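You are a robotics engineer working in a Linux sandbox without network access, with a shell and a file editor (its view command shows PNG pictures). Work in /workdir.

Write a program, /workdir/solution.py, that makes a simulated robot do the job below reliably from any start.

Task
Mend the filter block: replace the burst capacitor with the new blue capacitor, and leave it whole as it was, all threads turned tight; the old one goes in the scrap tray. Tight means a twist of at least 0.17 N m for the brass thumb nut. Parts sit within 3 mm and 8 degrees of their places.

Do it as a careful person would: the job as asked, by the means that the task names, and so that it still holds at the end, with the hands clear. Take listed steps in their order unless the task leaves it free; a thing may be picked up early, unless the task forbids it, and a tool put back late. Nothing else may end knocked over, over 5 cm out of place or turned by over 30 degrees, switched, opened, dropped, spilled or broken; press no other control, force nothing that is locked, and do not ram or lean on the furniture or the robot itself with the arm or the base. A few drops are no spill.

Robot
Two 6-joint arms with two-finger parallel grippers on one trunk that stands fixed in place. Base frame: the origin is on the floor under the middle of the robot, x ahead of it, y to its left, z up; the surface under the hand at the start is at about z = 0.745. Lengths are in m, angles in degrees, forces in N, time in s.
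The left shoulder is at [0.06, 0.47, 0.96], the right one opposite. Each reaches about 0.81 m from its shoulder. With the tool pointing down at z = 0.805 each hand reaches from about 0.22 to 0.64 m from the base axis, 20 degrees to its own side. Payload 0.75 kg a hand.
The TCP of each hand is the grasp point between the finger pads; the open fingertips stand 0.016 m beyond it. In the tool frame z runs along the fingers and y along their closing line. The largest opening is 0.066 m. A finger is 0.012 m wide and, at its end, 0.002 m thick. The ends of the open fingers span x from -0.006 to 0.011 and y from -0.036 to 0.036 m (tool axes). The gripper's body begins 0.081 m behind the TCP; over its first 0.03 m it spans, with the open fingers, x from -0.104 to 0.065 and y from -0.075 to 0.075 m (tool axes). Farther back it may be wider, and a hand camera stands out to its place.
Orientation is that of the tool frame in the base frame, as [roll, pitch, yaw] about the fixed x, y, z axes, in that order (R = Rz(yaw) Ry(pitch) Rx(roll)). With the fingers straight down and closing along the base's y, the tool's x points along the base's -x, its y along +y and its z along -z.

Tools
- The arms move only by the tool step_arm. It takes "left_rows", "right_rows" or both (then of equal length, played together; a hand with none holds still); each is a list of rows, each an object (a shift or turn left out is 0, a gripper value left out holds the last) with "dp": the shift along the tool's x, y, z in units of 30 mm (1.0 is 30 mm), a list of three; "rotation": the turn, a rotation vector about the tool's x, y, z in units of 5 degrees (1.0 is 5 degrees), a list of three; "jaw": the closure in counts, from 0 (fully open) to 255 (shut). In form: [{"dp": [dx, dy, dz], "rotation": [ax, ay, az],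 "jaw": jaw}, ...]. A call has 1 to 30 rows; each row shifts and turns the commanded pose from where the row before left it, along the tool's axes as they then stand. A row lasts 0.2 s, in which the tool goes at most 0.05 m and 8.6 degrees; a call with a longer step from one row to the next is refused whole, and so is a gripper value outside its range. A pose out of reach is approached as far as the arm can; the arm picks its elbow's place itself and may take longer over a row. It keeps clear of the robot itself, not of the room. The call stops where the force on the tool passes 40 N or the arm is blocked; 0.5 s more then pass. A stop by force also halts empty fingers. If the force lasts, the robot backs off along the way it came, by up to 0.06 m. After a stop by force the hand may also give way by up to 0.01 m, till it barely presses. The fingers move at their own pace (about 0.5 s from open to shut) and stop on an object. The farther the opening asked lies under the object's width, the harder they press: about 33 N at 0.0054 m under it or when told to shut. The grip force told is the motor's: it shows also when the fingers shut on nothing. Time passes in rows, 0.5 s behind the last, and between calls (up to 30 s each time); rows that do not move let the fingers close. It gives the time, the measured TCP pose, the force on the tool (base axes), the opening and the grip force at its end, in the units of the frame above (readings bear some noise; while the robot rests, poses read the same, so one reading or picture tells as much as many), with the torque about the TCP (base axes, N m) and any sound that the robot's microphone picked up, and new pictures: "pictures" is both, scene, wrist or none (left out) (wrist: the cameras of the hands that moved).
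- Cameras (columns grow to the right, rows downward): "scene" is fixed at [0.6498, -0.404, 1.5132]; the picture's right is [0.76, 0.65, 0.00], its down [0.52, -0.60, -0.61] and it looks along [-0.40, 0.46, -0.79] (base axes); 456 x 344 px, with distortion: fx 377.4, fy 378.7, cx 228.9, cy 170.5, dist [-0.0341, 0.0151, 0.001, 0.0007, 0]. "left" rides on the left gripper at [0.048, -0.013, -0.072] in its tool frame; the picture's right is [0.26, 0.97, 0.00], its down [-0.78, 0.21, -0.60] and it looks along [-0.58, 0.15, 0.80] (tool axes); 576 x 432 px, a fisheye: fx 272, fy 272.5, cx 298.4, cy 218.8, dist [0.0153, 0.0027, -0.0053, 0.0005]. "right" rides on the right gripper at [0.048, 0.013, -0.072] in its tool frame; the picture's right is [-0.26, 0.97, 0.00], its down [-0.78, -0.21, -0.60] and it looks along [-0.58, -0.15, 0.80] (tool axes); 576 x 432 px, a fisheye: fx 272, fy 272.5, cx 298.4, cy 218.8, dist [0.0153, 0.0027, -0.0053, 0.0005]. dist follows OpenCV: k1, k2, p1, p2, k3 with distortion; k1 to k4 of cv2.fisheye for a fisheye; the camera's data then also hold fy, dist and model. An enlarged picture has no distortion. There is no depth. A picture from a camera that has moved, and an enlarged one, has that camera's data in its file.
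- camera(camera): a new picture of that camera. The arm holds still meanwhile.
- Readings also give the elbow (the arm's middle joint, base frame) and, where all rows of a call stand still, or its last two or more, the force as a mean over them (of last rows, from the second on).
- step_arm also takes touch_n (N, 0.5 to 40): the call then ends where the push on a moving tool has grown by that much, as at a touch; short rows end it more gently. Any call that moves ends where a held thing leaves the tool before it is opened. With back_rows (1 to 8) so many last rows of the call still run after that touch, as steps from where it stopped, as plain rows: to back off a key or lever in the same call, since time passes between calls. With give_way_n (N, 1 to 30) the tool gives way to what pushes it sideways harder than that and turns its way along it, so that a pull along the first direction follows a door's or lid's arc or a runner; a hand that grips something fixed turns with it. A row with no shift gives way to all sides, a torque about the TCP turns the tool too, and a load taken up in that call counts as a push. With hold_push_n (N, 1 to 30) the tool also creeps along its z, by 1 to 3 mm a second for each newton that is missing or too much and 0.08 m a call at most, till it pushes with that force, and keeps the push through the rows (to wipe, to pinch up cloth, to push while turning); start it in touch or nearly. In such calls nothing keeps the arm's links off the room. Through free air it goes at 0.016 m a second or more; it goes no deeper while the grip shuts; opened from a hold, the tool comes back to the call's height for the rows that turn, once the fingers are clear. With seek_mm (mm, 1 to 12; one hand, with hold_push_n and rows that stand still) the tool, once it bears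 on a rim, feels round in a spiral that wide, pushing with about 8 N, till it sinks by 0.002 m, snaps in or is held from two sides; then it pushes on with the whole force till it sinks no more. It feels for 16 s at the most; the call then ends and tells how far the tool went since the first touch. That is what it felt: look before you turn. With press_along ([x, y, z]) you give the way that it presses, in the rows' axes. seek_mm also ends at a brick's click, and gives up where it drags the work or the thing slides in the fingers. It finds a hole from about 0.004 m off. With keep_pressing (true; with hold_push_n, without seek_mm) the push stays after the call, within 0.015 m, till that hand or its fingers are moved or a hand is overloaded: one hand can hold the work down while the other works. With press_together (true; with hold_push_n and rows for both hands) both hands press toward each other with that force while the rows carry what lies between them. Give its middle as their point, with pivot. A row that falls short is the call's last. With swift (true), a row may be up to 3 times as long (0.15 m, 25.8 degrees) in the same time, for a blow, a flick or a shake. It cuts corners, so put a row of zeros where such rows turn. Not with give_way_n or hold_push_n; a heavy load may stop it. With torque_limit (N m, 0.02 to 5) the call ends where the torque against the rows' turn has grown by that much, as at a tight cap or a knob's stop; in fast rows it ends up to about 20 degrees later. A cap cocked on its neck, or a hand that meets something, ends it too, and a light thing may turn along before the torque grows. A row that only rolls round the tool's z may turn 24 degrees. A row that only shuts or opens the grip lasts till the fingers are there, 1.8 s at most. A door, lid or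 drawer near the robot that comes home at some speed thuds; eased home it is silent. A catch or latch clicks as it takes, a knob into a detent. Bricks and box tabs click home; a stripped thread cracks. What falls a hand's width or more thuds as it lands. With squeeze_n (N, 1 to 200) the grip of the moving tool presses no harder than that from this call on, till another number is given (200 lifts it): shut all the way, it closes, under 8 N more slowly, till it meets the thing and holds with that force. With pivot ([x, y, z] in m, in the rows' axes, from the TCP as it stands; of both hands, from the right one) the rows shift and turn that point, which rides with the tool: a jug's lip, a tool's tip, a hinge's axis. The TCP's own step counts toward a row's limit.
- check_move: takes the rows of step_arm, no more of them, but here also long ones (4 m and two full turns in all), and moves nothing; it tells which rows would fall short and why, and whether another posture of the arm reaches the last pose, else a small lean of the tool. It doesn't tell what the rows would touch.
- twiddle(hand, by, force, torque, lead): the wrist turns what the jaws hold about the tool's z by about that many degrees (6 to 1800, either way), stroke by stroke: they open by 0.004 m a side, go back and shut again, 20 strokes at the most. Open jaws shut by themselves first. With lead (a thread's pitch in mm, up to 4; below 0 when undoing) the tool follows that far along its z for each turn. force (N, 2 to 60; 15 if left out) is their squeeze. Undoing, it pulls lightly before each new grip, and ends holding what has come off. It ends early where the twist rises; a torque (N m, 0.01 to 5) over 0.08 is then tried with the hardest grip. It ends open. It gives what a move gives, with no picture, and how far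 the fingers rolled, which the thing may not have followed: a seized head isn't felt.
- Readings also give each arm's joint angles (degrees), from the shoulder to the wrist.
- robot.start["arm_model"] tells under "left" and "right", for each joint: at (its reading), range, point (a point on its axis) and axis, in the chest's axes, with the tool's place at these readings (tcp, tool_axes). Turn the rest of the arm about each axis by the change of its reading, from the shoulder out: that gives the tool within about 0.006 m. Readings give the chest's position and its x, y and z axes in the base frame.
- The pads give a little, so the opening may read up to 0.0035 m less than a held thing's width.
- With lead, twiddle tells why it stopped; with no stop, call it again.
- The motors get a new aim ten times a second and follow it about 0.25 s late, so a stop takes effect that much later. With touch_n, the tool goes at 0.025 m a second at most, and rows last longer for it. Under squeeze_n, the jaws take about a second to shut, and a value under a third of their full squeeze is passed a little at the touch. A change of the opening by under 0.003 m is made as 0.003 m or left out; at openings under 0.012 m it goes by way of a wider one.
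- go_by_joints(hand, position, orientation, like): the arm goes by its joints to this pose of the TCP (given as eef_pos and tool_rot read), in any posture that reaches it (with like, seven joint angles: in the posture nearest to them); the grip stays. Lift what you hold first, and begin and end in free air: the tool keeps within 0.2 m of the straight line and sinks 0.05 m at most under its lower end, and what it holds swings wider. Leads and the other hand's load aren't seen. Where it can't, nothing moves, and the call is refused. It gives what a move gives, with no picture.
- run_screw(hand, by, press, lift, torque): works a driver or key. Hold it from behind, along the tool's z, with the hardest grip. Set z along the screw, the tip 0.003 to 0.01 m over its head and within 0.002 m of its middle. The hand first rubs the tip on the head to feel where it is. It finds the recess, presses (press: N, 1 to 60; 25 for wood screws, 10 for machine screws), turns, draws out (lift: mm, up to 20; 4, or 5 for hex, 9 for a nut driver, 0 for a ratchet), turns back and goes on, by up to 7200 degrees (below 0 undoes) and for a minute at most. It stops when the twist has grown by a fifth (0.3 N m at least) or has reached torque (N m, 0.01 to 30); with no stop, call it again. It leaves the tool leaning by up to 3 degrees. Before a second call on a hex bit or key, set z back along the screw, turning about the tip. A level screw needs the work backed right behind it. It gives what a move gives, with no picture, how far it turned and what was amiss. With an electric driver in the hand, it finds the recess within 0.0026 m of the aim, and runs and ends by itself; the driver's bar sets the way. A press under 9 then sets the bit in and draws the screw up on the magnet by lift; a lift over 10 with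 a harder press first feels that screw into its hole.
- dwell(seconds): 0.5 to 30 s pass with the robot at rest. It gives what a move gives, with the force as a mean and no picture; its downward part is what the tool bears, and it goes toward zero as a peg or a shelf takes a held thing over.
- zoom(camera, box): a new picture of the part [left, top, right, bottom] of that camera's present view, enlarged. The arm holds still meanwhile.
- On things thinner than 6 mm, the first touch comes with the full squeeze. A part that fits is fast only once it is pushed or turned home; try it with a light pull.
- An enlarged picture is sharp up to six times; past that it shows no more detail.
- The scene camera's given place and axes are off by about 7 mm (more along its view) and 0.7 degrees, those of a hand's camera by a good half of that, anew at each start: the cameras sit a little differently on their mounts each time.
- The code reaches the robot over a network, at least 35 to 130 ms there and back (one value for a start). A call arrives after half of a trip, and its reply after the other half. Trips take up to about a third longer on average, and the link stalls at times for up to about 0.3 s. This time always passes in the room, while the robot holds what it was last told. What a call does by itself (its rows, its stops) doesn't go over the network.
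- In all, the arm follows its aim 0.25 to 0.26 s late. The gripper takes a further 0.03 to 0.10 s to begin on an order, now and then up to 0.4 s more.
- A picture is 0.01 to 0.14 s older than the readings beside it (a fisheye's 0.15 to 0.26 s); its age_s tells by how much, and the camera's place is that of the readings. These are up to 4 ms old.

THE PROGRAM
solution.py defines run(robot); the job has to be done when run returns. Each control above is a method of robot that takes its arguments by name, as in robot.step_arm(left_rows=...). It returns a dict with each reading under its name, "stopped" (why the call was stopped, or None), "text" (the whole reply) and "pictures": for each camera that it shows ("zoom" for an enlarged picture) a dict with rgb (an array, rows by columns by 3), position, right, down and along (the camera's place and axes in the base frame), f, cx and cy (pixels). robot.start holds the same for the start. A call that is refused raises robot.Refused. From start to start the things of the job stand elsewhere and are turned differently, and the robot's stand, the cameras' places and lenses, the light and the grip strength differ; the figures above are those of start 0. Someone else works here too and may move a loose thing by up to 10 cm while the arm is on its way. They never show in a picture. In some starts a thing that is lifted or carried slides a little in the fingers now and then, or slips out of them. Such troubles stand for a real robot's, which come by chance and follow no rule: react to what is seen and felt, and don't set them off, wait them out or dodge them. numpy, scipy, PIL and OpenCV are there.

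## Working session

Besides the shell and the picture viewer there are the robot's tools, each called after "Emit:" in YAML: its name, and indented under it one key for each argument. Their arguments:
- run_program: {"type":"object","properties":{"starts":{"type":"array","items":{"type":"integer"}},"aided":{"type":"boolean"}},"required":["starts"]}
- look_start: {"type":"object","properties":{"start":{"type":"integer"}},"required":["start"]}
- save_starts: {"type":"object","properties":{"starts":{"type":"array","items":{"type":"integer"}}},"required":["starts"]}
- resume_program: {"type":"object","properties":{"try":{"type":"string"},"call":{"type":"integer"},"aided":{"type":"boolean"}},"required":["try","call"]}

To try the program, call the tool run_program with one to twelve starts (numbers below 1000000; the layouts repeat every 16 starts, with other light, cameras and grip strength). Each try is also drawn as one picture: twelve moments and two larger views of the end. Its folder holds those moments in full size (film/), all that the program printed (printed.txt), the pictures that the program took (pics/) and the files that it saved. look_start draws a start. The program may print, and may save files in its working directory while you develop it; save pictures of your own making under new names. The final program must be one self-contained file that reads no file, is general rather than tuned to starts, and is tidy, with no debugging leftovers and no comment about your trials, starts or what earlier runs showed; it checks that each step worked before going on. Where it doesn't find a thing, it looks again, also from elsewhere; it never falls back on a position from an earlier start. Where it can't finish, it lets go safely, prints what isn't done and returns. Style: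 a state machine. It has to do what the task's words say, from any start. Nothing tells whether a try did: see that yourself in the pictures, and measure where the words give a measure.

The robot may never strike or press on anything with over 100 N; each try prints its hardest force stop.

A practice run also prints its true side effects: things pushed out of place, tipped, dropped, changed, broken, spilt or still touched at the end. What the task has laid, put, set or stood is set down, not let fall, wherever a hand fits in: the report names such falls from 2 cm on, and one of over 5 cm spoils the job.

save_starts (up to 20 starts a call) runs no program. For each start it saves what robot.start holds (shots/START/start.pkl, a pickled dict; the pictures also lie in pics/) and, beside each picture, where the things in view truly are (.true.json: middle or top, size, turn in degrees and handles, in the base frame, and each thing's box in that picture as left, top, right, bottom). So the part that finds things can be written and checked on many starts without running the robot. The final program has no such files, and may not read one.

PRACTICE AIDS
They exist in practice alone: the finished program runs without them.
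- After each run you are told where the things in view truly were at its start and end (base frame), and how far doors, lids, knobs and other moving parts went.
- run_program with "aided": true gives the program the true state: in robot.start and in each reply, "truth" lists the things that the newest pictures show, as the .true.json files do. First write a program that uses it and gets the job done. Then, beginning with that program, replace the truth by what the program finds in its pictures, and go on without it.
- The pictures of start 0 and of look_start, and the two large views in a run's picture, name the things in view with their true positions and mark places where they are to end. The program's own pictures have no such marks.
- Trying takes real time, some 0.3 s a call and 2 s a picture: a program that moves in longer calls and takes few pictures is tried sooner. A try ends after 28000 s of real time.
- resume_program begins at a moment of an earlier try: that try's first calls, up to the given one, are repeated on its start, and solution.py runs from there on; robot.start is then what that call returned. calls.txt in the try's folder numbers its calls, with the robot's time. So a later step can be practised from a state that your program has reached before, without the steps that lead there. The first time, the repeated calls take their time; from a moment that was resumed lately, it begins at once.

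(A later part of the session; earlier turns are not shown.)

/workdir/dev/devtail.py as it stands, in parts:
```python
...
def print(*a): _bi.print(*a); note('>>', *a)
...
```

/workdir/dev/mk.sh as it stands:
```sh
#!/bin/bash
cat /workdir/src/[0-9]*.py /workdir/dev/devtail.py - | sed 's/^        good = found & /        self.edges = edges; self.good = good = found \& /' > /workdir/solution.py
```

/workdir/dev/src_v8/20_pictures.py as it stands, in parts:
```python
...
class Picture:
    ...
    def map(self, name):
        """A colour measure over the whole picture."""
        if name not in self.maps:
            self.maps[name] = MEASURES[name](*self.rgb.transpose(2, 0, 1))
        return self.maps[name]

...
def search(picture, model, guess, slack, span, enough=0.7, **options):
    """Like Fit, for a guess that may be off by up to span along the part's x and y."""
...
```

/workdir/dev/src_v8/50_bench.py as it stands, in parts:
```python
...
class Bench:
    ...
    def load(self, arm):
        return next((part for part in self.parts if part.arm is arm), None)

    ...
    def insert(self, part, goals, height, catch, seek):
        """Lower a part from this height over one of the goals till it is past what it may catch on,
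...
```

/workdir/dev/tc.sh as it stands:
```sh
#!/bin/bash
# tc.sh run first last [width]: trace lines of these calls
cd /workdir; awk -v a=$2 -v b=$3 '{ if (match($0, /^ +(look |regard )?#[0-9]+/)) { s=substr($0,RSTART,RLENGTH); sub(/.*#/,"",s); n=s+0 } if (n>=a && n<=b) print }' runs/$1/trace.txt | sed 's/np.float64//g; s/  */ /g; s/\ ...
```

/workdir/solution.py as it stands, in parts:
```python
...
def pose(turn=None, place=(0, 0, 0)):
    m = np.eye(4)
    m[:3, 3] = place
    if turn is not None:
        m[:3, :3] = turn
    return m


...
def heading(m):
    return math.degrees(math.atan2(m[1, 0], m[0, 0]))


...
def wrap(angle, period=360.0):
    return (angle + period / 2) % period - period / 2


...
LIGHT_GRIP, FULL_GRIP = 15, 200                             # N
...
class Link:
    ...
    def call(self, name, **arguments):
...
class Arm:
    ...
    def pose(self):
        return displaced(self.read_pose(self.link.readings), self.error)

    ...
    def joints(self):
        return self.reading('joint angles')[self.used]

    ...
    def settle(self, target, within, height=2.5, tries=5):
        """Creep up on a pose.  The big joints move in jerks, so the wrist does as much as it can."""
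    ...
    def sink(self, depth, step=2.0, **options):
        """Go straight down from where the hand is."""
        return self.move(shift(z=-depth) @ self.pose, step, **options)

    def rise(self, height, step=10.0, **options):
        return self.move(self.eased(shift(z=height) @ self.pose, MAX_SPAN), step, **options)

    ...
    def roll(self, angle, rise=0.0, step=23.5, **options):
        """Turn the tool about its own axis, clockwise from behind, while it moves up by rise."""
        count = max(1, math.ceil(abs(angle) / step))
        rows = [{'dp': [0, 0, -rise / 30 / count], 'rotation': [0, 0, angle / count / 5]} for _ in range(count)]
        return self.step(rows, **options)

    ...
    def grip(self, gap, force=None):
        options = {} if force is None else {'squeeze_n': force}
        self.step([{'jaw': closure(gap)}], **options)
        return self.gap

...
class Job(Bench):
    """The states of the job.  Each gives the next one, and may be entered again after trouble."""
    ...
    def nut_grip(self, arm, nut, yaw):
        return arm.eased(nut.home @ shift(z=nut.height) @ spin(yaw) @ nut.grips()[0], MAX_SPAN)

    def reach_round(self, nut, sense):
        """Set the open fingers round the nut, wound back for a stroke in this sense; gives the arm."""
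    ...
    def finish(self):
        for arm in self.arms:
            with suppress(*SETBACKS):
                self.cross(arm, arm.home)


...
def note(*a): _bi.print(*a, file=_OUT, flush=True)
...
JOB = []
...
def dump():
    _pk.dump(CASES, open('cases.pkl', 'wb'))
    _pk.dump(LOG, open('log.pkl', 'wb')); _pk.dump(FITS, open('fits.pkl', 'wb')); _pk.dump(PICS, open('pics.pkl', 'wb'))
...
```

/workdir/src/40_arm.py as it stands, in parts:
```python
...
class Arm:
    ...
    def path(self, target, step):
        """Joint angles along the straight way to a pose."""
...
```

```bash
cd /workdir; dev/tc.sh 060_start421 386 422 190; echo; dev/tc.sh 060_start421 296 339 190; cat runs/060_start421/printed.txt | head; tail -5 runs/060_start421/calls.txt
```

```text
 #386 l regrip n=3 p=[1.1 -64.3 21.6] tilt=[-0.2 -0.1] j=159 sp=515 F=[1.6, -0.8, 0.3] tw=0.00 gap=37.4 
 #387 l grip/take n=1 squee=15 p=[0.4 -64. 21.4] tilt=[-0.5 0. ] j=159 sp=515 F=[-0.5, -0.2, 0.6] tw=-0.04 gap=22.7 
 #388 l roll/tighten_nut n=14 torqu=0.1 p=[0. -64.1 20.9] tilt=[-0.6 0.1] j=-160 sp=515 F=[0.0, -1.1, 4.2] tw=0.09 gap=22.3 
 #389 l grip/regrip n=1 p=[0.1 -63.3 20.7] tilt=[-0.6 0.2] j=-160 sp=515 F=[-0.3, 0.8, 0.7] tw=0.04 gap=38.5 
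 #390 l roll/regrip n=14 torqu=0.3 p=[-1. -63. 19.5] tilt=[-0.8 0.2] j=159 sp=514 F=[-1.6, 2.2, -0.6] tw=-0.02 gap=38.5 
 #391 l regrip n=3 p=[-1.2 -62.4 19.8] tilt=[-1. 0.5] j=159 sp=515 F=[-2.5, 2.3, 0.7] tw=-0.03 gap=38.5 
 #392 l regrip n=3 p=[2. -64.6 20. ] tilt=[-0.2 -0.2] j=159 sp=515 F=[-1.9, 1.1, 0.1] tw=0.05 gap=38.5 
 #393 l grip/take n=1 squee=15 p=[0.7 -65.1 20.1] tilt=[-0.3 -0.2] j=159 sp=515 F=[-3.6, 2.7, 0.3] tw=0.01 gap=22.7 
 #394 l roll/tighten_nut n=14 torqu=0.1 p=[1.3 -65. 19.4] tilt=[-0.2 -0.1] j=-160 sp=515 F=[-1.0, -0.9, 0.3] tw=0.07 gap=22.3 
 #395 l grip/regrip n=1 p=[1.3 -65.1 19.4] tilt=[-0.2 -0.1] j=-161 sp=515 F=[-0.6, 0.8, 0.0] tw=0.04 gap=38.5 
 #396 l roll/regrip n=14 torqu=0.3 p=[2.1 -65.1 19.2] tilt=[-0. -0.2] j=159 sp=515 F=[-2.3, 2.0, 0.5] tw=0.01 gap=38.5 
 #397 l regrip n=3 p=[1.3 -64.9 19.3] tilt=[-0.3 -0.1] j=159 sp=515 F=[1.1, -0.6, 0.3] tw=-0.04 gap=38.5 
 #398 l regrip n=3 p=[0.2 -64.8 19.1] tilt=[-0.7 -0.2] j=159 sp=515 F=[1.2, -0.9, 0.8] tw=-0.02 gap=38.5 
 #399 l grip/take n=1 squee=15 p=[0.4 -63.5 19.3] tilt=[-0.9 0. ] j=159 sp=515 F=[0.7, 1.3, -0.4] tw=0.02 gap=23.0 
 #400 l roll/tighten_nut n=14 torqu=0.1 p=[-0.3 -63.6 18.6] tilt=[-1. 0.2] j=-160 sp=516 F=[0.1, -0.4, 2.8] tw=0.06 gap=22.3 
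 #401 l grip/regrip n=1 p=[0. -64.3 18.3] tilt=[-0.8 -0. ] j=-161 sp=515 F=[1.2, -2.0, 0.2] tw=0.04 gap=38.5 
 #402 l roll/regrip n=14 torqu=0.3 p=[-1. -64.3 18.3] tilt=[-1.1 0.1] j=159 sp=516 F=[-0.5, -0.2, 0.7] tw=-0.03 gap=38.5 
 #403 l grip/take n=1 squee=15 p=[0.2 -62.9 18.2] tilt=[-1.1 0.2] j=160 sp=516 F=[0.0, 0.8, 3.6] tw=0.00 gap=23.0 
 #404 l roll/tighten_nut n=14 torqu=0.1 p=[-0.3 -64.7 17.9] tilt=[-1. -0.1] j=-103 sp=516 F=[0.6, -0.1, 0.3] tw=-0.16 gap=22.3 STOP 13 
 #405 l grip/regrip n=1 p=[-0.4 -64.7 17.9] tilt=[-1. -0.1] j=-102 sp=516 F=[0.8, -1.7, -0.5] tw=-0.02 gap=38.5 
 #406 l roll/regrip n=12 torqu=0.3 p=[-0.3 -64.9 18. ] tilt=[-1. -0.1] j=160 sp=516 F=[-0.1, -0.7, -1.1] tw=-0.05 gap=38.5 
 #407 l grip/take n=1 squee=200 p=[0.9 -64.4 18.1] tilt=[-0.9 -0.2] j=160 sp=516 F=[1.8, -1.5, 0.8] tw=0.07 gap=22.7 
 #408 l roll/turn_home n=1 p=[0.9 -64.4 18.1] tilt=[-1. -0.2] j=158 sp=516 F=[1.2, -2.2, 0.7] tw=0.18 gap=22.7 
 #409 l roll/turn_home n=1 p=[0.9 -64.4 18.1] tilt=[-0.9 -0.2] j=156 sp=516 F=[2.0, -3.3, 1.3] tw=0.21 gap=22.7 
 #410 l roll/turn_home n=1 p=[0.8 -64.4 18.1] tilt=[-0.9 -0.2] j=154 sp=516 F=[2.4, -3.3, 1.2] tw=0.30 gap=22.7 
 #412 l roll/turn_home n=1 p=[0.8 -64.4 18. ] tilt=[-1. -0.2] j=152 sp=516 F=[0.5, -0.8, -0.4] tw=0.34 gap=22.7 
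 #415 l roll/turn_home n=1 p=[0.8 -64.4 18. ] tilt=[-0.9 -0.2] j=149 sp=516 F=[-0.2, -2.0, -0.1] tw=0.41 gap=22.7 
 #418 l roll/turn_home n=1 p=[0.8 -64.4 18. ] tilt=[-0.9 -0.3] j=147 sp=515 F=[0.4, -0.8, 0.6] tw=0.46 gap=22.7 
 #421 l grip/tighten_nut n=1 p=[0.5 -64.7 18. ] tilt=[-0.9 -0.4] j=146 sp=515 F=[0.9, -2.5, 0.8] tw=0.02 gap=37.8 
 #422 l tighten_nut n=3 p=[-2.1 -61.9 43.6] tilt=[-1.5 0.3] j=145 sp=519 F=[-0.6, -0.2, -1.8] tw=-0.05 gap=37.8 
== finish at call 422

 #296 l roll/regrip n=14 torqu=0.3 p=[1. 63.4 20.9] tilt=[-0.7 0.1] j=159 sp=424 F=[-0.8, 1.4, 0.3] tw=-0.02 gap=38.5 
 #297 l grip/take n=1 squee=15 p=[0.7 63.5 20.9] tilt=[-0.7 0.2] j=160 sp=424 F=[-2.2, -0.4, 3.7] tw=-0.03 gap=22.7 
 #298 l roll/tighten_nut n=14 torqu=0.1 p=[0.8 63.9 20.1] tilt=[-0.7 0.1] j=-160 sp=423 F=[0.0, 0.9, 3.0] tw=0.05 gap=22.3 
 #299 l grip/regrip n=1 p=[0.9 63.9 20.1] tilt=[-0.7 0.1] j=-160 sp=423 F=[-1.8, 1.8, 0.8] tw=-0.00 gap=38.5 
 #300 l roll/regrip n=14 torqu=0.3 p=[1.3 63.4 20. ] tilt=[-0.6 0. ] j=159 sp=423 F=[1.4, -0.1, 0.1] tw=-0.03 gap=38.5 
 #301 l regrip n=3 p=[0.6 64. 19.8] tilt=[-0.7 0.2] j=160 sp=423 F=[0.6, 0.7, 0.5] tw=-0.06 gap=38.5 
 #302 l grip/take n=1 squee=15 p=[0.7 63.7 19.8] tilt=[-0.7 0.1] j=160 sp=423 F=[0.2, -0.1, 3.7] tw=-0.05 gap=23.0 
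 #303 l roll/tighten_nut n=14 torqu=0.1 p=[1.2 63.8 19.1] tilt=[-0.8 0.1] j=-160 sp=423 F=[0.6, 0.2, 2.6] tw=0.02 gap=22.3 
 #304 l grip/regrip n=1 p=[1.6 63.4 19. ] tilt=[-0.6 -0.1] j=-160 sp=423 F=[1.6, -1.5, 1.5] tw=0.01 gap=38.5 
 #305 l roll/regrip n=14 torqu=0.3 p=[0.9 63.2 18.1] tilt=[-0.7 -0.1] j=159 sp=423 F=[-0.2, 0.4, 1.2] tw=-0.02 gap=38.5 
 #306 l grip/take n=1 squee=15 p=[0.5 63.7 18. ] tilt=[-0.9 0.1] j=160 sp=423 F=[-1.0, 0.7, 1.1] tw=-0.01 gap=23.0 
 #307 l roll/tighten_nut n=14 torqu=0.1 p=[0.7 64.1 17.7] tilt=[-0.9 0.2] j=-127 sp=423 F=[-1.2, -0.2, -0.6] tw=-0.15 gap=22.3 STOP 14 
 #308 l grip/regrip n=1 p=[0.8 63.9 17.7] tilt=[-0.8 0.2] j=-127 sp=423 F=[-0.5, 0.4, 0.1] tw=-0.00 gap=38.5 
 #309 l roll/regrip n=13 torqu=0.3 p=[0.5 63.9 17.8] tilt=[-0.9 0.2] j=160 sp=423 F=[-1.1, 0.8, -0.2] tw=-0.01 gap=38.5 
 #310 l grip/take n=1 squee=200 p=[1. 63.4 17.9] tilt=[-0.7 0. ] j=160 sp=423 F=[0.9, -0.8, -0.3] tw=0.06 gap=23.8 
 #311 l roll/turn_home n=1 p=[0.9 63.4 17.9] tilt=[-0.8 0. ] j=158 sp=423 F=[-0.2, -0.8, -0.6] tw=0.13 gap=23.8 
 #312 l roll/turn_home n=1 p=[0.9 63.4 17.9] tilt=[-0.8 0.1] j=156 sp=423 F=[1.2, 0.0, -0.7] tw=0.23 gap=23.8 
 #313 l roll/turn_home n=1 p=[0.7 63.9 17.9] tilt=[-0.9 0.1] j=153 sp=423 F=[0.3, 0.1, 0.0] tw=0.19 gap=23.8 
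 #314 l roll/turn_home n=1 p=[0.8 63.6 17.9] tilt=[-0.9 0. ] j=150 sp=423 F=[-0.7, -2.5, 0.8] tw=-0.04 gap=23.4 
 #315 l roll/turn_home n=1 p=[0.9 63. 17.9] tilt=[-0.9 -0. ] j=148 sp=424 F=[1.3, -2.1, 2.5] tw=0.01 gap=23.0 
 #316 l roll/turn_home n=1 p=[0.7 62.8 18.1] tilt=[-0.8 -0.1] j=145 sp=423 F=[0.1, -1.4, -0.9] tw=0.08 gap=22.3 
 #317 l roll/turn_home n=1 p=[0.7 62.8 18.1] tilt=[-0.9 -0.1] j=143 sp=423 F=[0.0, -1.4, 0.0] tw=0.10 gap=22.3 
 #318 l roll/turn_home n=1 p=[0.6 63.2 18.1] tilt=[-1. -0.] j=140 sp=424 F=[0.3, 0.3, 0.1] tw=0.17 gap=22.3 
 #319 l roll/turn_home n=1 p=[0.5 63.4 17.9] tilt=[-0.9 -0. ] j=138 sp=423 F=[1.4, 0.1, 0.4] tw=0.24 gap=22.3 
 #320 l roll/turn_home n=1 p=[0.6 63.3 17.9] tilt=[-0.9 -0. ] j=135 sp=423 F=[-0.7, 0.3, 3.0] tw=0.27 gap=22.0 
 #321 l roll/turn_home n=1 p=[0.5 63.4 17.9] tilt=[-1. -0.] j=133 sp=423 F=[-0.2, -0.6, 0.3] tw=0.32 gap=22.0 
 #323 l roll/turn_home n=1 p=[0.6 63.2 17.9] tilt=[-0.9 -0.1] j=131 sp=423 F=[0.8, -0.7, 3.1] tw=0.36 gap=22.3 
 #326 l roll/turn_home n=1 p=[0.5 63.3 17.9] tilt=[-0.9 -0. ] j=129 sp=423 F=[-0.4, -0.2, -0.3] tw=0.38 gap=22.3 
 #329 l roll/turn_home n=1 p=[0.5 63.5 17.9] tilt=[-1. -0.] j=126 sp=423 F=[-0.3, -0.9, -0.5] tw=0.40 gap=22.3 
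 #332 l roll/turn_home n=1 p=[0.6 63.3 17.8] tilt=[-0.9 -0.1] j=124 sp=423 F=[0.9, -1.4, 2.6] tw=0.45 gap=22.3 
 #335 l roll/turn_home n=1 p=[0.5 63.5 17.8] tilt=[-1. -0.1] j=122 sp=423 F=[-0.2, -1.4, -0.1] tw=0.49 gap=22.3 
 #338 l grip/tighten_nut n=1 p=[0.6 63.5 17.9] tilt=[-0.9 -0.1] j=120 sp=423 F=[1.0, -0.5, -0.4] tw=0.05 gap=38.5 
 #339 l tighten_nut n=3 p=[-1.3 65. 45.6] tilt=[-1.3 0.2] j=120 sp=428 F=[-0.2, -0.2, -1.2] tw=-0.01 gap=38.5 
== seat_nut at call 339
635 876.8 s camera
636 877.8 s step_arm
637 878.9 s step_arm
638 881.5 s step_arm
639 882.6 s step_arm
```

```bash
cd /workdir; cat dev/t60.py; python3 dev/t60.py 060; python3 dev/t60.py 059; grep -n "THREAD\|PITCH" src/30_parts.py | head -5
```

```text
import pickle, glob, re, sys, numpy as np
for d in sorted(glob.glob(f'/workdir/runs/{sys.argv[1]}_start*')):
    L=pickle.load(open(d+'/log.pkl','rb')); T=open(d+'/trace.txt').read().split('\n')
    st=[(l.split()[1],int(l.split()[-1])) for l in T if l.startswith('==')]
    ks=[i for i,(n,c) in enumerate(st) if n=='tighten_nut']
    cov=None
    for side,k in zip('lr',ks):
        a,b=st[k][1],st[k+1][1]
        def yaw(rng):
            for i in rng:
                o=L[i][3]
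                c=[x for x in o.get('truth',[]) if 'cover' in x['name']]
                n=[x for x in o.get('truth',[]) if 'nut' in x['name'] and x['centre'][2]>.82 and c and (x['centre'][1]-c[0]['centre'][1])*(1 if side=='l' else -1)>.05]
                if n: return n[0]['yaw']
        y0=yaw(range(a,b)); y1=yaw(range(b,len(L)))
        P=[l for l in T if l.startswith('PROBE '+('left' if side=='l' else 'right'))]
        s=''
        if P:
            r=eval(P[0][P[0].index('['):]); yp=float(P[0].split()[3])
            near=[-t for j,t,y in r if y is not None and abs((yp-y+180)%360-180)<=1.5]
            s=f'probe y {yp} torque {np.mean(near) if near else float("nan"):.2f}'
        rolls=[]
        for i in range(a,b):
            n,_,kw,o=L[i]
            h='left' if 'left_rows' in kw else 'right'
            if n=='step_arm' and kw.get('torque_limit') in (0.1,0.26,0.21):
                j=i-1
                while h+'_joint angles' not in L[j][3]: j-=1
                rolls.append(abs(round(o[h+'_joint angles'][6]-L[j][3][h+'_joint angles'][6])))
        print(d[-3:], side, y0, y1, 'diff', None if None in (y0,y1) else round((y0-y1)%360), rolls[6:], s)
421 l 173.0 154.0 diff 19 [287] probe y 154.0 torque nan
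421 r 144.0 126.0 diff 18 [263] probe y 126.0 torque -0.13
423 l 143.0 125.0 diff 18 [271] probe y 125.0 torque -0.16
423 r 173.0 154.0 diff 19 [305] probe y 154.0 torque nan
425 l 171.0 153.0 diff 18 [270] probe y 153.0 torque -0.10
425 r 172.0 154.0 diff 18 [301] probe y 154.0 torque nan
428 l 143.0 125.0 diff 18 [267] probe y 125.0 torque nan
428 r 174.0 157.0 diff 17 [288] probe y 157.0 torque nan
429 l 144.0 126.0 diff 18 [278] probe y 126.0 torque nan
429 r 142.0 123.0 diff 19 [284] probe y 123.0 torque nan
430 l 143.0 125.0 diff 18 [278] probe y 125.0 torque nan
430 r 173.0 152.0 diff 21 [298, 115] probe y 152.0 torque nan
431 l 167.0 148.0 diff 19 [286] 
431 r 113.0 79.0 diff 34 [292] 
432 l 143.0 125.0 diff 18 [265] probe y 125.0 torque nan
432 r 173.0 156.0 diff 17 [304] probe y 156.0 torque -0.14
420 l 145.0 114.0 diff 31 [286, 20] probe y 114.0 torque -0.32
420 r 128.0 97.0 diff 31 [310, 5] probe y 97.0 torque nan
421 l 174.0 149.0 diff 25 [302, 6] probe y 149.0 torque -0.29
421 r 143.0 126.0 diff 17 [274, 9] probe y 126.0 torque -0.12
422 l 142.0 112.0 diff 30 [294, 28] probe y 112.0 torque -0.30
422 r 172.0 156.0 diff 16 [299, 2] probe y 156.0 torque -0.36
423 l 142.0 114.0 diff 28 [286, 19] probe y 114.0 torque -0.30
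423 r -97.0 -111.0 diff 14 [301, 2] probe y -111.0 torque -0.12
424 l 142.0 125.0 diff 17 [273, 6] probe y 125.0 torque -0.08
424 r 173.0 158.0 diff 15 [291, 31] probe y 158.0 torque -0.30
425 l 172.0 156.0 diff 16 [266, 2] probe y 156.0 torque -0.12
425 r 171.0 159.0 diff 12 [299, 3] probe y 159.0 torque -0.29
426 l 172.0 161.0 diff 11 [252, 6] probe y 161.0 torque -0.26
426 r 143.0 111.0 diff 32 [294, 25] probe y 111.0 torque -0.39
427 l 143.0 127.0 diff 16 [266, 11] probe y 127.0 torque -0.37
427 r 144.0 113.0 diff 31 [284, 16] probe y 113.0 torque -0.33
19:PITCH, THREAD = 1.0, 5.5        # a nut leaves its thread so high over the cover
171:        return min(max(self.turns * PITCH, 0.0), THREAD)
```

```bash
cd /workdir; python3 - <<'E'
import pickle,glob,sys
sys.path.insert(0,'/workdir')
for d in sorted(glob.glob('runs/060_start*')):
    L=pickle.load(open(d+'/log.pkl','rb'))
    print(d,[(i+1,n,o.get('heard')) for i,(n,_,k,o) in enumerate(L) if o.get('heard')])
L=pickle.load(open('runs/060_start421/log.pkl','rb'))
for i in range(406,424):
    n,_,k,o=L[i]; print(i+1,n,o['time'],o['left_wrist_torque'],o['left_joint angles'][6],o['left_grasp_force'])
print(L[418][3]['text'])
print([x for x in L[426][3]['truth']])
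E
```

```text
runs/060_start421 [(143, 'step_arm', 'pop'), (185, 'step_arm', 'snap')]
runs/060_start423 [(146, 'step_arm', 'pop'), (194, 'step_arm', 'snap')]
runs/060_start425 [(50, 'step_arm', 'thud'), (159, 'step_arm', 'pop'), (208, 'step_arm', 'snap')]
runs/060_start428 [(147, 'step_arm', 'pop'), (183, 'step_arm', 'snap')]
runs/060_start429 [(158, 'step_arm', 'pop'), (207, 'step_arm', 'snap')]
runs/060_start430 [(155, 'step_arm', 'pop'), (201, 'step_arm', 'snap')]
runs/060_start431 [(143, 'step_arm', 'pop'), (178, 'step_arm', 'snap')]
runs/060_start432 [(149, 'step_arm', 'pop'), (186, 'step_arm', 'snap')]
407 step_arm 710.8 [0.07, -0.02, 0.07] 160.1 33.2
408 step_arm 711.6 [0.11, -0.04, 0.18] 158.4 33.4
409 step_arm 712.4 [0.11, 0.13, 0.21] 156.5 33.0
410 step_arm 713.1 [0.12, 0.08, 0.3] 153.9 33.3
411 dwell 714.1 [0.0, 0.04, 0.17] 153.7 33.3
412 step_arm 714.9 [0.03, 0.04, 0.34] 151.8 32.8
413 dwell 715.9 [-0.01, 0.0, 0.23] 151.5 32.7
414 dwell 717.0 [0.02, 0.04, 0.19] 151.4 32.9
415 step_arm 717.7 [0.05, -0.01, 0.41] 149.1 33.0
416 dwell 718.8 [-0.01, -0.01, 0.31] 148.9 32.8
417 dwell 719.8 [0.01, 0.0, 0.24] 148.8 33.1
418 step_arm 720.6 [0.05, -0.08, 0.46] 146.7 32.9
419 dwell 721.6 [0.03, 0.01, 0.31] 146.4 32.8
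420 dwell 722.7 [-0.01, 0.02, 0.26] 146.2 32.9
421 step_arm 723.6 [0.04, 0.02, 0.02] 145.5 0.1
422 step_arm 724.8 [0.01, -0.05, -0.05] 145.4 0.0
423 step_arm 725.5 [-0.02, 0.0, -0.01] 145.4 0.0
424 step_arm 729.3 [0.03, -0.04, 0.02] 18.1 0.1
time: 721.6
left_eef_pos: [0.3732, 0.0621, 0.8353]
left_tool_rot: [179.6, -1.7, -85.0]
left_ft_force: [-0.1, -1.2, 0.1]
left_mean force: [0.44, -1.54, 0.09]
left_wrist_torque: [0.03, 0.01, 0.31]
left_finger_gap: 0.0227
left_grasp_force: 32.8
left_joint angles: [52.0, 39.1, 0.0, 74.6, 1.4, 65.1, 146.4]
left_elbow: [0.205, 0.2851, 1.1551]
right_eef_pos: [0.2854, -0.3919, 0.9657]
right_tool_rot: [177.7, 0.0, 177.3]
right_ft_force: [1.4, 0.5, -0.6]
right_mean force: [0.09, 0.24, -0.1]
right_wrist_torque: [-0.01, -0.01, 0.02]
right_finger_gap: 0.0659
right_grasp_force: 0.1
right_joint angles: [17.3, -20.3, 0.0, 129.1, 2.3, 70.4, 19.2]
right_elbow: [0.014, -0.4841, 1.262]
chest position: [0.0, -0.0001, 0.96]
chest axes: [[1.0, 0.0, 0.0], [0.0, 1.0, 0.0], [0.0, 0.0, 1.0]]
[{'name': 'grey filter cover', 'centre': [0.374, 0.131, 0.8], 'size': [0.152, 0.058, 0.036], 'yaw': -90.0, 'tilt': 0, 'foot_top_z': [0.782, 0.818]}, {'name': 'blue capacitor', 'centre': [0.375, 0.168, 0.797], 'size': [0.022, 0.044, 0.022], 'yaw': -90.0, 'tilt': 0, 'foot_top_z': [0.786, 0.808]}, {'name': 'blue capacitor', 'centre': [0.375, 0.13, 0.797], 'size': [0.022, 0.044, 0.022], 'yaw': -90.0, 'tilt': 45, 'foot_top_z': [0.782, 0.813]}, {'name': 'blue capacitor', 'centre': [0.374, 0.092, 0.797], 'size': [0.022, 0.044, 0.022], 'yaw': -90.0, 'tilt': 0, 'foot_top_z': [0.786, 0.808]}, {'name': 'brass thumb nut', 'centre': [0.375, 0.194, 0.823], 'size': [0.025, 0.025, 0.011], 'yaw': 154.0, 'tilt': 0, 'foot_top_z': [0.818, 0.829]}, {'name': 'brass thumb nut', 'centre': [0.374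, 0.066, 0.823], 'size': [0.025, 0.025, 0.011], 'yaw': 126.0, 'tilt': 0, 'foot_top_z': [0.818, 0.829]}, {'name': 'burst capacitor', 'centre': [0.372, -0.078, 0.772], 'size': [0.022, 0.044, 0.022], 'yaw': -150.0, 'tilt': 9, 'foot_top_z': [0.759, 0.784]}, {'name': 'scrap tray', 'top': [0.398, -0.095, 0.761], 'size': [0.09, 0.11], 'yaw': -90.0}, {'name': 'filter block', 'centre': [0.403, 0.13, 0.793], 'size': [0.2, 0.136, 0.073], 'yaw': -90.0, 'tilt': 0, 'foot_top_z': [0.757, 0.83]}, {'name': 'filter board', 'centre': [0.388, 0.13, 0.761], 'size': [0.62, 0.22, 0.032], 'yaw': -90.0, 'tilt': 0, 'foot_top_z': [0.745, 0.777]}, {'name': 'scrap tray', 'centre': [0.398, -0.095, 0.769], 'size': [0.1, 0.12, 0.025], 'yaw': -90.0, 'tilt': 0, 'foot_top_z': [0.757, 0.782]}, {'name': 'speaker plug', 'centre': [0.528, -0.07, 0.752], 'size': [0.013, 0.013, 0.07], 'yaw': -177.0, 'tilt': 90, 'foot_top_z': [0.745, 0.758]}, {'name': 'dummy load', 'centre': [0.608, 0.01, 0.781], 'size': [0.14, 0.085, 0.072], 'yaw': -90.0, 'tilt': 0, 'foot_top_z': [0.745, 0.817]}, {'name': 'blackened fuse', 'centre': [0.537, 0.315, 0.779], 'size': [0.005, 0.005, 0.02], 'yaw': -90.0, 'tilt': 0, 'foot_top_z': [0.769, 0.789]}, {'name': 'amplifier plug', 'centre': [0.705, 0.122, 0.793], 'size': [0.036, 0.04, 0.043], 'yaw': -90.0, 'tilt': 0, 'foot_top_z': [0.772, 0.815]}, {'name': 'spare preamp valve', 'centre': [0.585, 0.345, 0.798], 'size': [0.021, 0.021, 0.056], 'yaw': -90.0, 'tilt': 0, 'foot_top_z': [0.769, 0.826]}]
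```

```bash
cd /workdir; python3 - <<'E'
import glob,re,numpy as np
for run in ('059','060'):
  for d in sorted(glob.glob(f'/workdir/runs/{run}_start*')):
    T=open(d+'/trace.txt').read().split('\n')
    for i,l in enumerate(T):
        if l.startswith('PROBE'):
            r=eval(l[l.index('['):]); y0=float(l.split()[3])
            last=[x for x in T[max(0,i-12):i] if 'roll/' in x][-3:]
            p=[re.search(r'p=\[([^\]]*)\]',x).group(1) for x in last][-1]
            t=re.search(r'tilt=\[([^\]]*)\]',last[-1]).group(1)
            g=re.search(r'gap=(\S+)',last[-1]).group(1)
            end=r[-1]
            print(run,d[-3:],l.split()[1][0],last[-1].split()[2],'end',None if end[2] is None else round((y0-end[2]+180)%360-180),end[1],'p',p,'tilt',t,'gap',g)
E
```

```text
059 420 r r end -4 0.09 p  -0.5 -76.   16.3 tilt -1.4 -1.7 gap 8.2
059 420 l l end 2 0.37 p -1.9 66.4 17.7 tilt -0.5  0.  gap 22.3
059 421 r l end 3 0.16 p  -0.4 -63.7  16.  tilt 0.  0.2 gap 22.0
059 421 l l end 2 0.35 p -0.7 64.5 16.8 tilt -0.1 -0.3 gap 22.3
059 422 r r end 2 0.39 p   2.5 -62.3  17.5 tilt -0.3  0.6 gap 22.1
059 422 l l end 3 0.41 p  1.9 62.9 19.5 tilt  0.1 -0.2 gap 22.1
059 423 r r end 2 0.12 p  -2.2 -65.7  16.4 tilt -0.6 -0.6 gap 22.2
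059 423 l l end 2 0.35 p -0.5 65.  16.9 tilt -0.2  0.2 gap 22.2
059 424 r r end 0 0.3 p  -2.1 -65.3  16.2 tilt  0.2 -0.6 gap 22.2
059 424 l l end -1 -0.04 p -3.4 68.5 16.2 tilt -0.7  1.  gap 20.3
059 425 r l end 2 0.34 p   1.9 -65.7  19.  tilt 0.2 0.1 gap 22.1
059 425 l l end 2 0.13 p -4.9 65.4 16.2 tilt -1.2  0.2 gap 21.8
059 426 r l end 2 0.41 p   0.2 -63.5  17.4 tilt -0.4  0.3 gap 22.3
059 426 l l end 1 0.29 p -2.3 67.  17.3 tilt -0.5  0.8 gap 22.0
059 427 r l end 2 0.41 p   0.3 -64.1  18.3 tilt -0.4  0.  gap 22.4
059 427 l l end 3 0.44 p  1.2 64.3 18.  tilt -0.5  0.3 gap 22.4
060 421 r l end 33 0.24 p  -0.1 -62.8  16.1 tilt -0.4  0.4 gap 22.3
060 421 r l end 30 0.2 p  -0.1 -63.   16.  tilt -0.3  0.3 gap 22.0
060 421 l l end -3 0.31 p  0.8 64.4 17.6 tilt -0.  -0.5 gap 22.0
060 421 l l end -4 0.31 p  0.7 64.5 17.5 tilt  0.  -0.5 gap 22.0
060 423 r r end -6 0.32 p  -3.  -72.4  16.8 tilt -1.3 -1.3 gap 16.4
060 423 r r end -15 0.04 p -10.7 -70.6  17.5 tilt -2.2 -1.6 gap 0.0
060 423 l l end 29 0.27 p -0.1 66.1 16.3 tilt -0.4  0.4 gap 22.2
060 423 l l end 25 0.2 p -0.8 66.8 16.2 tilt -0.5  0.5 gap 22.2
060 425 r l end -7 0.32 p  -7.1 -60.3  17.8 tilt -1.7  0.8 gap 17.1
060 425 r l end -6 0.32 p  -8.2 -61.2  17.7 tilt -1.7  0.7 gap 15.8
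060 425 l l end 31 0.17 p -1.2 66.1 16.5 tilt -0.4  0.1 gap 22.1
060 425 l l end 32 0.18 p -1.2 66.4 16.4 tilt -0.4  0.1 gap 22.1
060 428 r r end -2 0.33 p  -1.3 -65.5  17.8 tilt -0.5 -0.7 gap 22.1
060 428 r r end -1 0.38 p  -0.1 -64.8  17.9 tilt -0.3 -0.4 gap 22.1
060 428 l l end -4 0.34 p -1.7 65.  16.4 tilt -0.4  0.3 gap 22.1
060 428 l l end -4 0.31 p -1.1 64.5 16.3 tilt -0.4  0.3 gap 22.1
060 429 r r end -3 0.35 p  -0.7 -65.4  19.4 tilt  0.1 -0.1 gap 22.1
060 429 r r end -4 0.33 p  -0.9 -66.2  19.8 tilt  0.  -0.2 gap 22.1
060 429 l l end -2 0.35 p -0.  64.5 16.7 tilt -0.2  0.1 gap 22.1
060 429 l l end -3 0.34 p  0.3 64.5 16.6 tilt -0.2  0.1 gap 22.1
060 430 r r end -6 0.31 p   0.5 -64.1  16.5 tilt -0.3 -0.1 gap 22.2
060 430 r r end -6 0.31 p   0.6 -64.3  16.5 tilt -0.2 -0.  gap 22.0
060 430 l l end -3 0.32 p  0.7 63.2 18.7 tilt -0.3  0.2 gap 22.0
060 430 l l end -2 0.32 p  1.  63.2 18.6 tilt -0.1 -0.  gap 22.0
060 432 r r end 31 0.19 p  -2.2 -67.4  16.2 tilt -0.5 -0.9 gap 21.8
060 432 r r end 24 -0.02 p  -3.  -67.7  16.1 tilt -0.6 -1.1 gap 20.4
060 432 l l end -2 0.35 p -1.6 65.5 16.6 tilt -0.6  0.2 gap 22.2
060 432 l l end -3 0.32 p -1.1 65.2 16.7 tilt -0.2  0.2 gap 22.2
```

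```bash
cd /workdir; python3 - <<'E'
import glob,re,numpy as np,pickle
for d in sorted(glob.glob('/workdir/runs/060_start*')):
    T=open(d+'/trace.txt').read().split('\n'); L=pickle.load(open(d+'/log.pkl','rb'))
    cur=[];
    for l in T:
        if 'roll/turn_home' in l:
            n=int(re.search(r'#(\d+)',l).group(1)); h='left' if l.split()[2]=='l' else 'right'
            tw=[round(100*L[n-1][3][h+'_wrist_torque'][2])]
            k=n
            while L[k][0]=='dwell': tw.append(round(100*L[k][3][h+'_wrist_torque'][2])); k+=1
            cur.append('/'.join(map(str,tw))); last=l
        elif cur:
            print(d[-3:],h[0],' '.join(cur),'|',re.search(r'p=\[([^\]]*)\]',last).group(1),re.search(r'gap=(\S+)',last).group(1)); cur=[]
    # block shift before / after probe
    fin=[int(l.split()[-1]) for l in T if l.startswith('== finish')][0]
    def blk(rng):
        for i in rng:
            b=[x for x in L[i][3].get('truth',[]) if x['name']=='filter block']
            if b: return b[0]['centre'],b[0]['yaw']
    print('    block',blk(range(0,20)),blk(range(fin,len(L))),blk(range(len(L)-1,0,-1)))
E
grep -n "NOPROBE" -B6 runs/060_start431/trace.txt | cut -c1-160 | head -20
```

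```text
421 l 13 23 19 -4 1 8 10 17 24 27 32/19 36/19/15 38/32/24 41/27/23 45/31/19 49/39/33 |  0.5 63.5 17.8 22.3
421 l 18 21 30/17 34/23/19 41/31/24 46/31/26 |   0.8 -64.4  18.  22.7
    block ([0.403, 0.13, 0.793], -90.0) ([0.403, 0.13, 0.793], -90.0) ([0.403, 0.131, 0.793], -90.0)
423 l 28/19 39/27/20 44/23/19 50/33/26 |  1.3 63.3 20.7 22.2
423 r 39/23/19 29/21 33/22/19 33/22/16 24 20 4 1 6 13 18 22 21 35/24/19 37/24/25 41/33/24 41/26/25 35/34/23 36/24 35/14 |   4.2 -63.9  21.1 22.6
    block ([0.403, -0.02, 0.793], -90.0) ([0.402, -0.02, 0.793], -90.0) ([0.405, -0.019, 0.793], -90.0)
425 l 39/25/25 47/29/25 |  0.3 64.3 17.8 22.2
425 l 40/24/19 38/25/21 34/23/19 29/26 25 26 19 16 13 |   0.6 -63.5  18.7 23.4
    block ([0.453, 0.18, 0.793], -90.0) ([0.453, 0.18, 0.793], -90.0) ([0.455, 0.179, 0.793], -90.0)
428 l 44/26/25 50/32/26 |  0.3 64.3 19.2 22.3
428 r 17 25 25 16 4 4 7 11 19 26 32/19 36/21/13 37/25/23 45/32/24 |   1.1 -63.4  19.9 22.1
    block ([0.403, -0.02, 0.793], -90.0) ([0.402, -0.021, 0.793], -90.0) ([0.402, -0.021, 0.793], -90.0)
429 l 3 6 18 29/22 40/28/23 43/31/24 48/33/25 |  0.5 63.3 18.1 22.4
429 r 12 9 -6 1 13 29/22 39/29/21 43/31/21 46/37/31 |  -0.7 -63.4  20.8 22.4
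    block ([0.453, 0.03, 0.793], -90.0) ([0.452, 0.029, 0.793], -90.0) ([0.452, 0.029, 0.793], -90.0)
430 l 5 8 29/16 33/21 47/32/20 48/30/22 |  0.4 63.7 18.9 22.2
430 r 28/27/22 18 4 |   7.3 -61.7  23.8 18.8
430 r 36/27/19 37/26/23 28/20 22 22 25 12 |  -1.8 -63.   21.1 23.6
    block ([0.453, 0.03, 0.793], -90.0) ([0.452, 0.03, 0.793], -90.0) ([0.453, 0.031, 0.793], -90.0)
431 l 20 10 9 -5 11 26 39/21/17 39/27/23 40/29/24 50/34/26 |  0.8 65.4 20.3 22.2
431 r 23 19 -1 5 -1 10 14 22 33/18 36/24/18 36/24/18 42/26/19 47/29/25 |   2.6 -63.6  17.2 22.2
    block ([0.353, 0.03, 0.793], -90.0) ([0.352, 0.029, 0.793], -90.0) ([0.352, 0.029, 0.793], -90.0)
432 l 21 25 29/18 36/21/14 44/33/22 45/39/27 |  0.5 63.3 17.4 22.6
432 r 40/28/19 42/31/25 |  -0.8 -64.7  19.  23.7
    block ([0.403, 0.03, 0.793], -90.0) ([0.403, 0.029, 0.793], -90.0) ([0.404, 0.031, 0.793], -90.0)
407-    look #396 share 0.93 of 1 spread 0.27 err [ 5.33 35.02  2.62  0.41 -0.01 -2.13]
408-  #397 t=719 r play/cross n=3  p=[  0.3 -65.   34.3] tilt=[-0.2 -0.6] j=57 sp=517 F=[-1.6, -2.7, 1.0] tw=-0.01 gap=38.4  
409-    look #398 share 0.97 of 1 spread 0.25 err [ 5.07 34.96  2.78  0.38  0.01 -2.14]
410-  #399 t=722 r roll/reach_round n=10  p=[  0.9 -63.8  32.8] tilt=[-0.2 -0.7] j=-159 sp=517 F=[-2.7, -3.5, 0.7] tw=-0.00 gap=38.4  
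411-  #400 t=724 r play/enclose n=6 touch=8 p=[  2.4 -61.3  23.3] tilt=[0.5 0.5] j=-160 sp=513 F=[0.0, 0.5, 1.4] tw=-0.02 gap=38.4  
412-  #401 t=725 r play/enclose n=3 touch=8 p=[  0.8 -64.7  19.3] tilt=[-0.1  0. ] j=-159 sp=511 F=[0.6, -0.6, 1.2] tw=-0.03 gap=38.4  
413:NOPROBE right nut
--
418-    look #407 share 0.99 of 1 spread 0.27 err [ 6.14 27.66 -0.33 -0.49  0.1  -4.34]
419-  #408 t=739 l play/cross n=3  p=[ 1.1 62.6 37. ] tilt=[ 0.1 -0.2] j=58 sp=471 F=[0.5, 0.5, 0.3] tw=-0.00 gap=37.8  
420-    look #409 share 0.99 of 1 spread 0.25 err [ 6.18 27.71 -0.15 -0.51  0.02 -4.33]
421-  #410 t=741 l roll/reach_round n=5  p=[ 0.7 64.4 35.3] tilt=[-0.1  0.2] j=159 sp=471 F=[-1.9, 2.1, 1.2] tw=-0.04 gap=37.8  
422-  #411 t=743 l play/enclose n=7 touch=8 p=[ 1.9 62.6 22.7] tilt=[ 0.4 -0.5] j=160 sp=467 F=[1.4, 0.6, 2.1] tw=-0.10 gap=37.8  
423-  #412 t=744 l play/enclose n=3 touch=8 p=[-0.6 64.4 18.8] tilt=[-0.1  0.3] j=160 sp=467 F=[-0.2, -0.7, 1.0] tw=0.03 gap=37.8  
424:NOPROBE left nut
```

```bash
cd /workdir
cp dev/probe.py dev/probe_v2.py
cat > dev/probe.py <<'E'

def probe(J, nut):
    def yaw(arm):
        o = J.link.call('camera', camera=arm.name)
        c = [x for x in o.get('truth', []) if 'cover' in x['name']]
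        side = np.sign(nut.home[1, 3])
        n = [x for x in o.get('truth', []) if 'nut' in x['name'] and c and (x['centre'][1] - c[0]['centre'][1]) * side > .05]
        return n[0]['yaw'] if n else None
    def state(arm):
        tw = [arm.twist]
        J.link.call('dwell', seconds=0.5); tw.append(arm.twist)
        y = yaw(arm)
        return (round(float(arm.joints[5]), 1), round(float(np.mean(tw)), 2), y)
    arm = J.reach_round(nut, 1)
    y0 = yaw(arm)
    if y0 is None: return note('NOPROBE', nut.name)
    arm.roll(150)
    for cycle, z in enumerate((20, 14.5, 20)):
        arm.grip(nut.opening)
        goal = J.nut_grip(arm, nut, heading(arm.pose) - 180)
        goal[2, 3] = max(z, 17.5)
        arm.settle(goal, 1.0, 1.0, 5)
        if z < 16: arm.sink(arm.pose[2, 3] - 11, 1, touch_n=3)
        arm.grip(0, FULL_GRIP)
        z0 = arm.pose[2, 3]
        for k in range(8):
            arm.roll(-15, 0, 5)
            y = yaw(arm)
            if y is not None and wrap(y - y0) > 22: break
        rows = [state(arm)]
        for k in range(12):
            y = rows[-1][2]
            arm.roll(3.0 if y is None else max(3.0, wrap(y - y0) - 17), 0, 5)
            rows.append(state(arm))
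            if rows[-1][1] > 0.34 or (rows[-1][2] is not None and wrap(rows[-1][2] - y0) <= 1) or arm.gap < 20: break
        note(f'PROBE {nut.name}', y0, f'z{z0:.1f}-{arm.pose[2, 3]:.1f} gap{arm.gap:.0f}', rows)
    arm.grip(nut.opening); arm.rise(30)
_run0 = run
def run(robot):
    try:
        JOB[:] = [Job(robot)]; J = JOB[0]; J.run()
        for nut in J.nuts[::-1]:
            if nut.tight and J.new.seated: probe(J, nut)
        J.finish()
    except Exception:
        note(_tb.format_exc())
    finally:
        dump()
E
cat dev/t59.py; dev/mk.sh < dev/probe.py; python3 -c "import ast;ast.parse(open('solution.py').read())"
```

```text
import glob, sys, numpy as np, re
for d in sorted(glob.glob(f'/workdir/runs/{sys.argv[1]}_start*')):
    T=open(d+'/trace.txt').read().split('\n')
    for l in T:
        if l.startswith('NOPROBE'): print(d[-4:], l)
        if l.startswith('PROBE'):
            r=eval(l[l.index('['):]); y0=float(l.split()[3])
            print(d[-3:], l.split()[1][0], ' '.join(f"{'?' if y is None else int((y0-y+180)%360-180)}:{int(round(-100*t))}" for j,t,y in r), '| j', round(r[1][0]-r[-1][0]))
```

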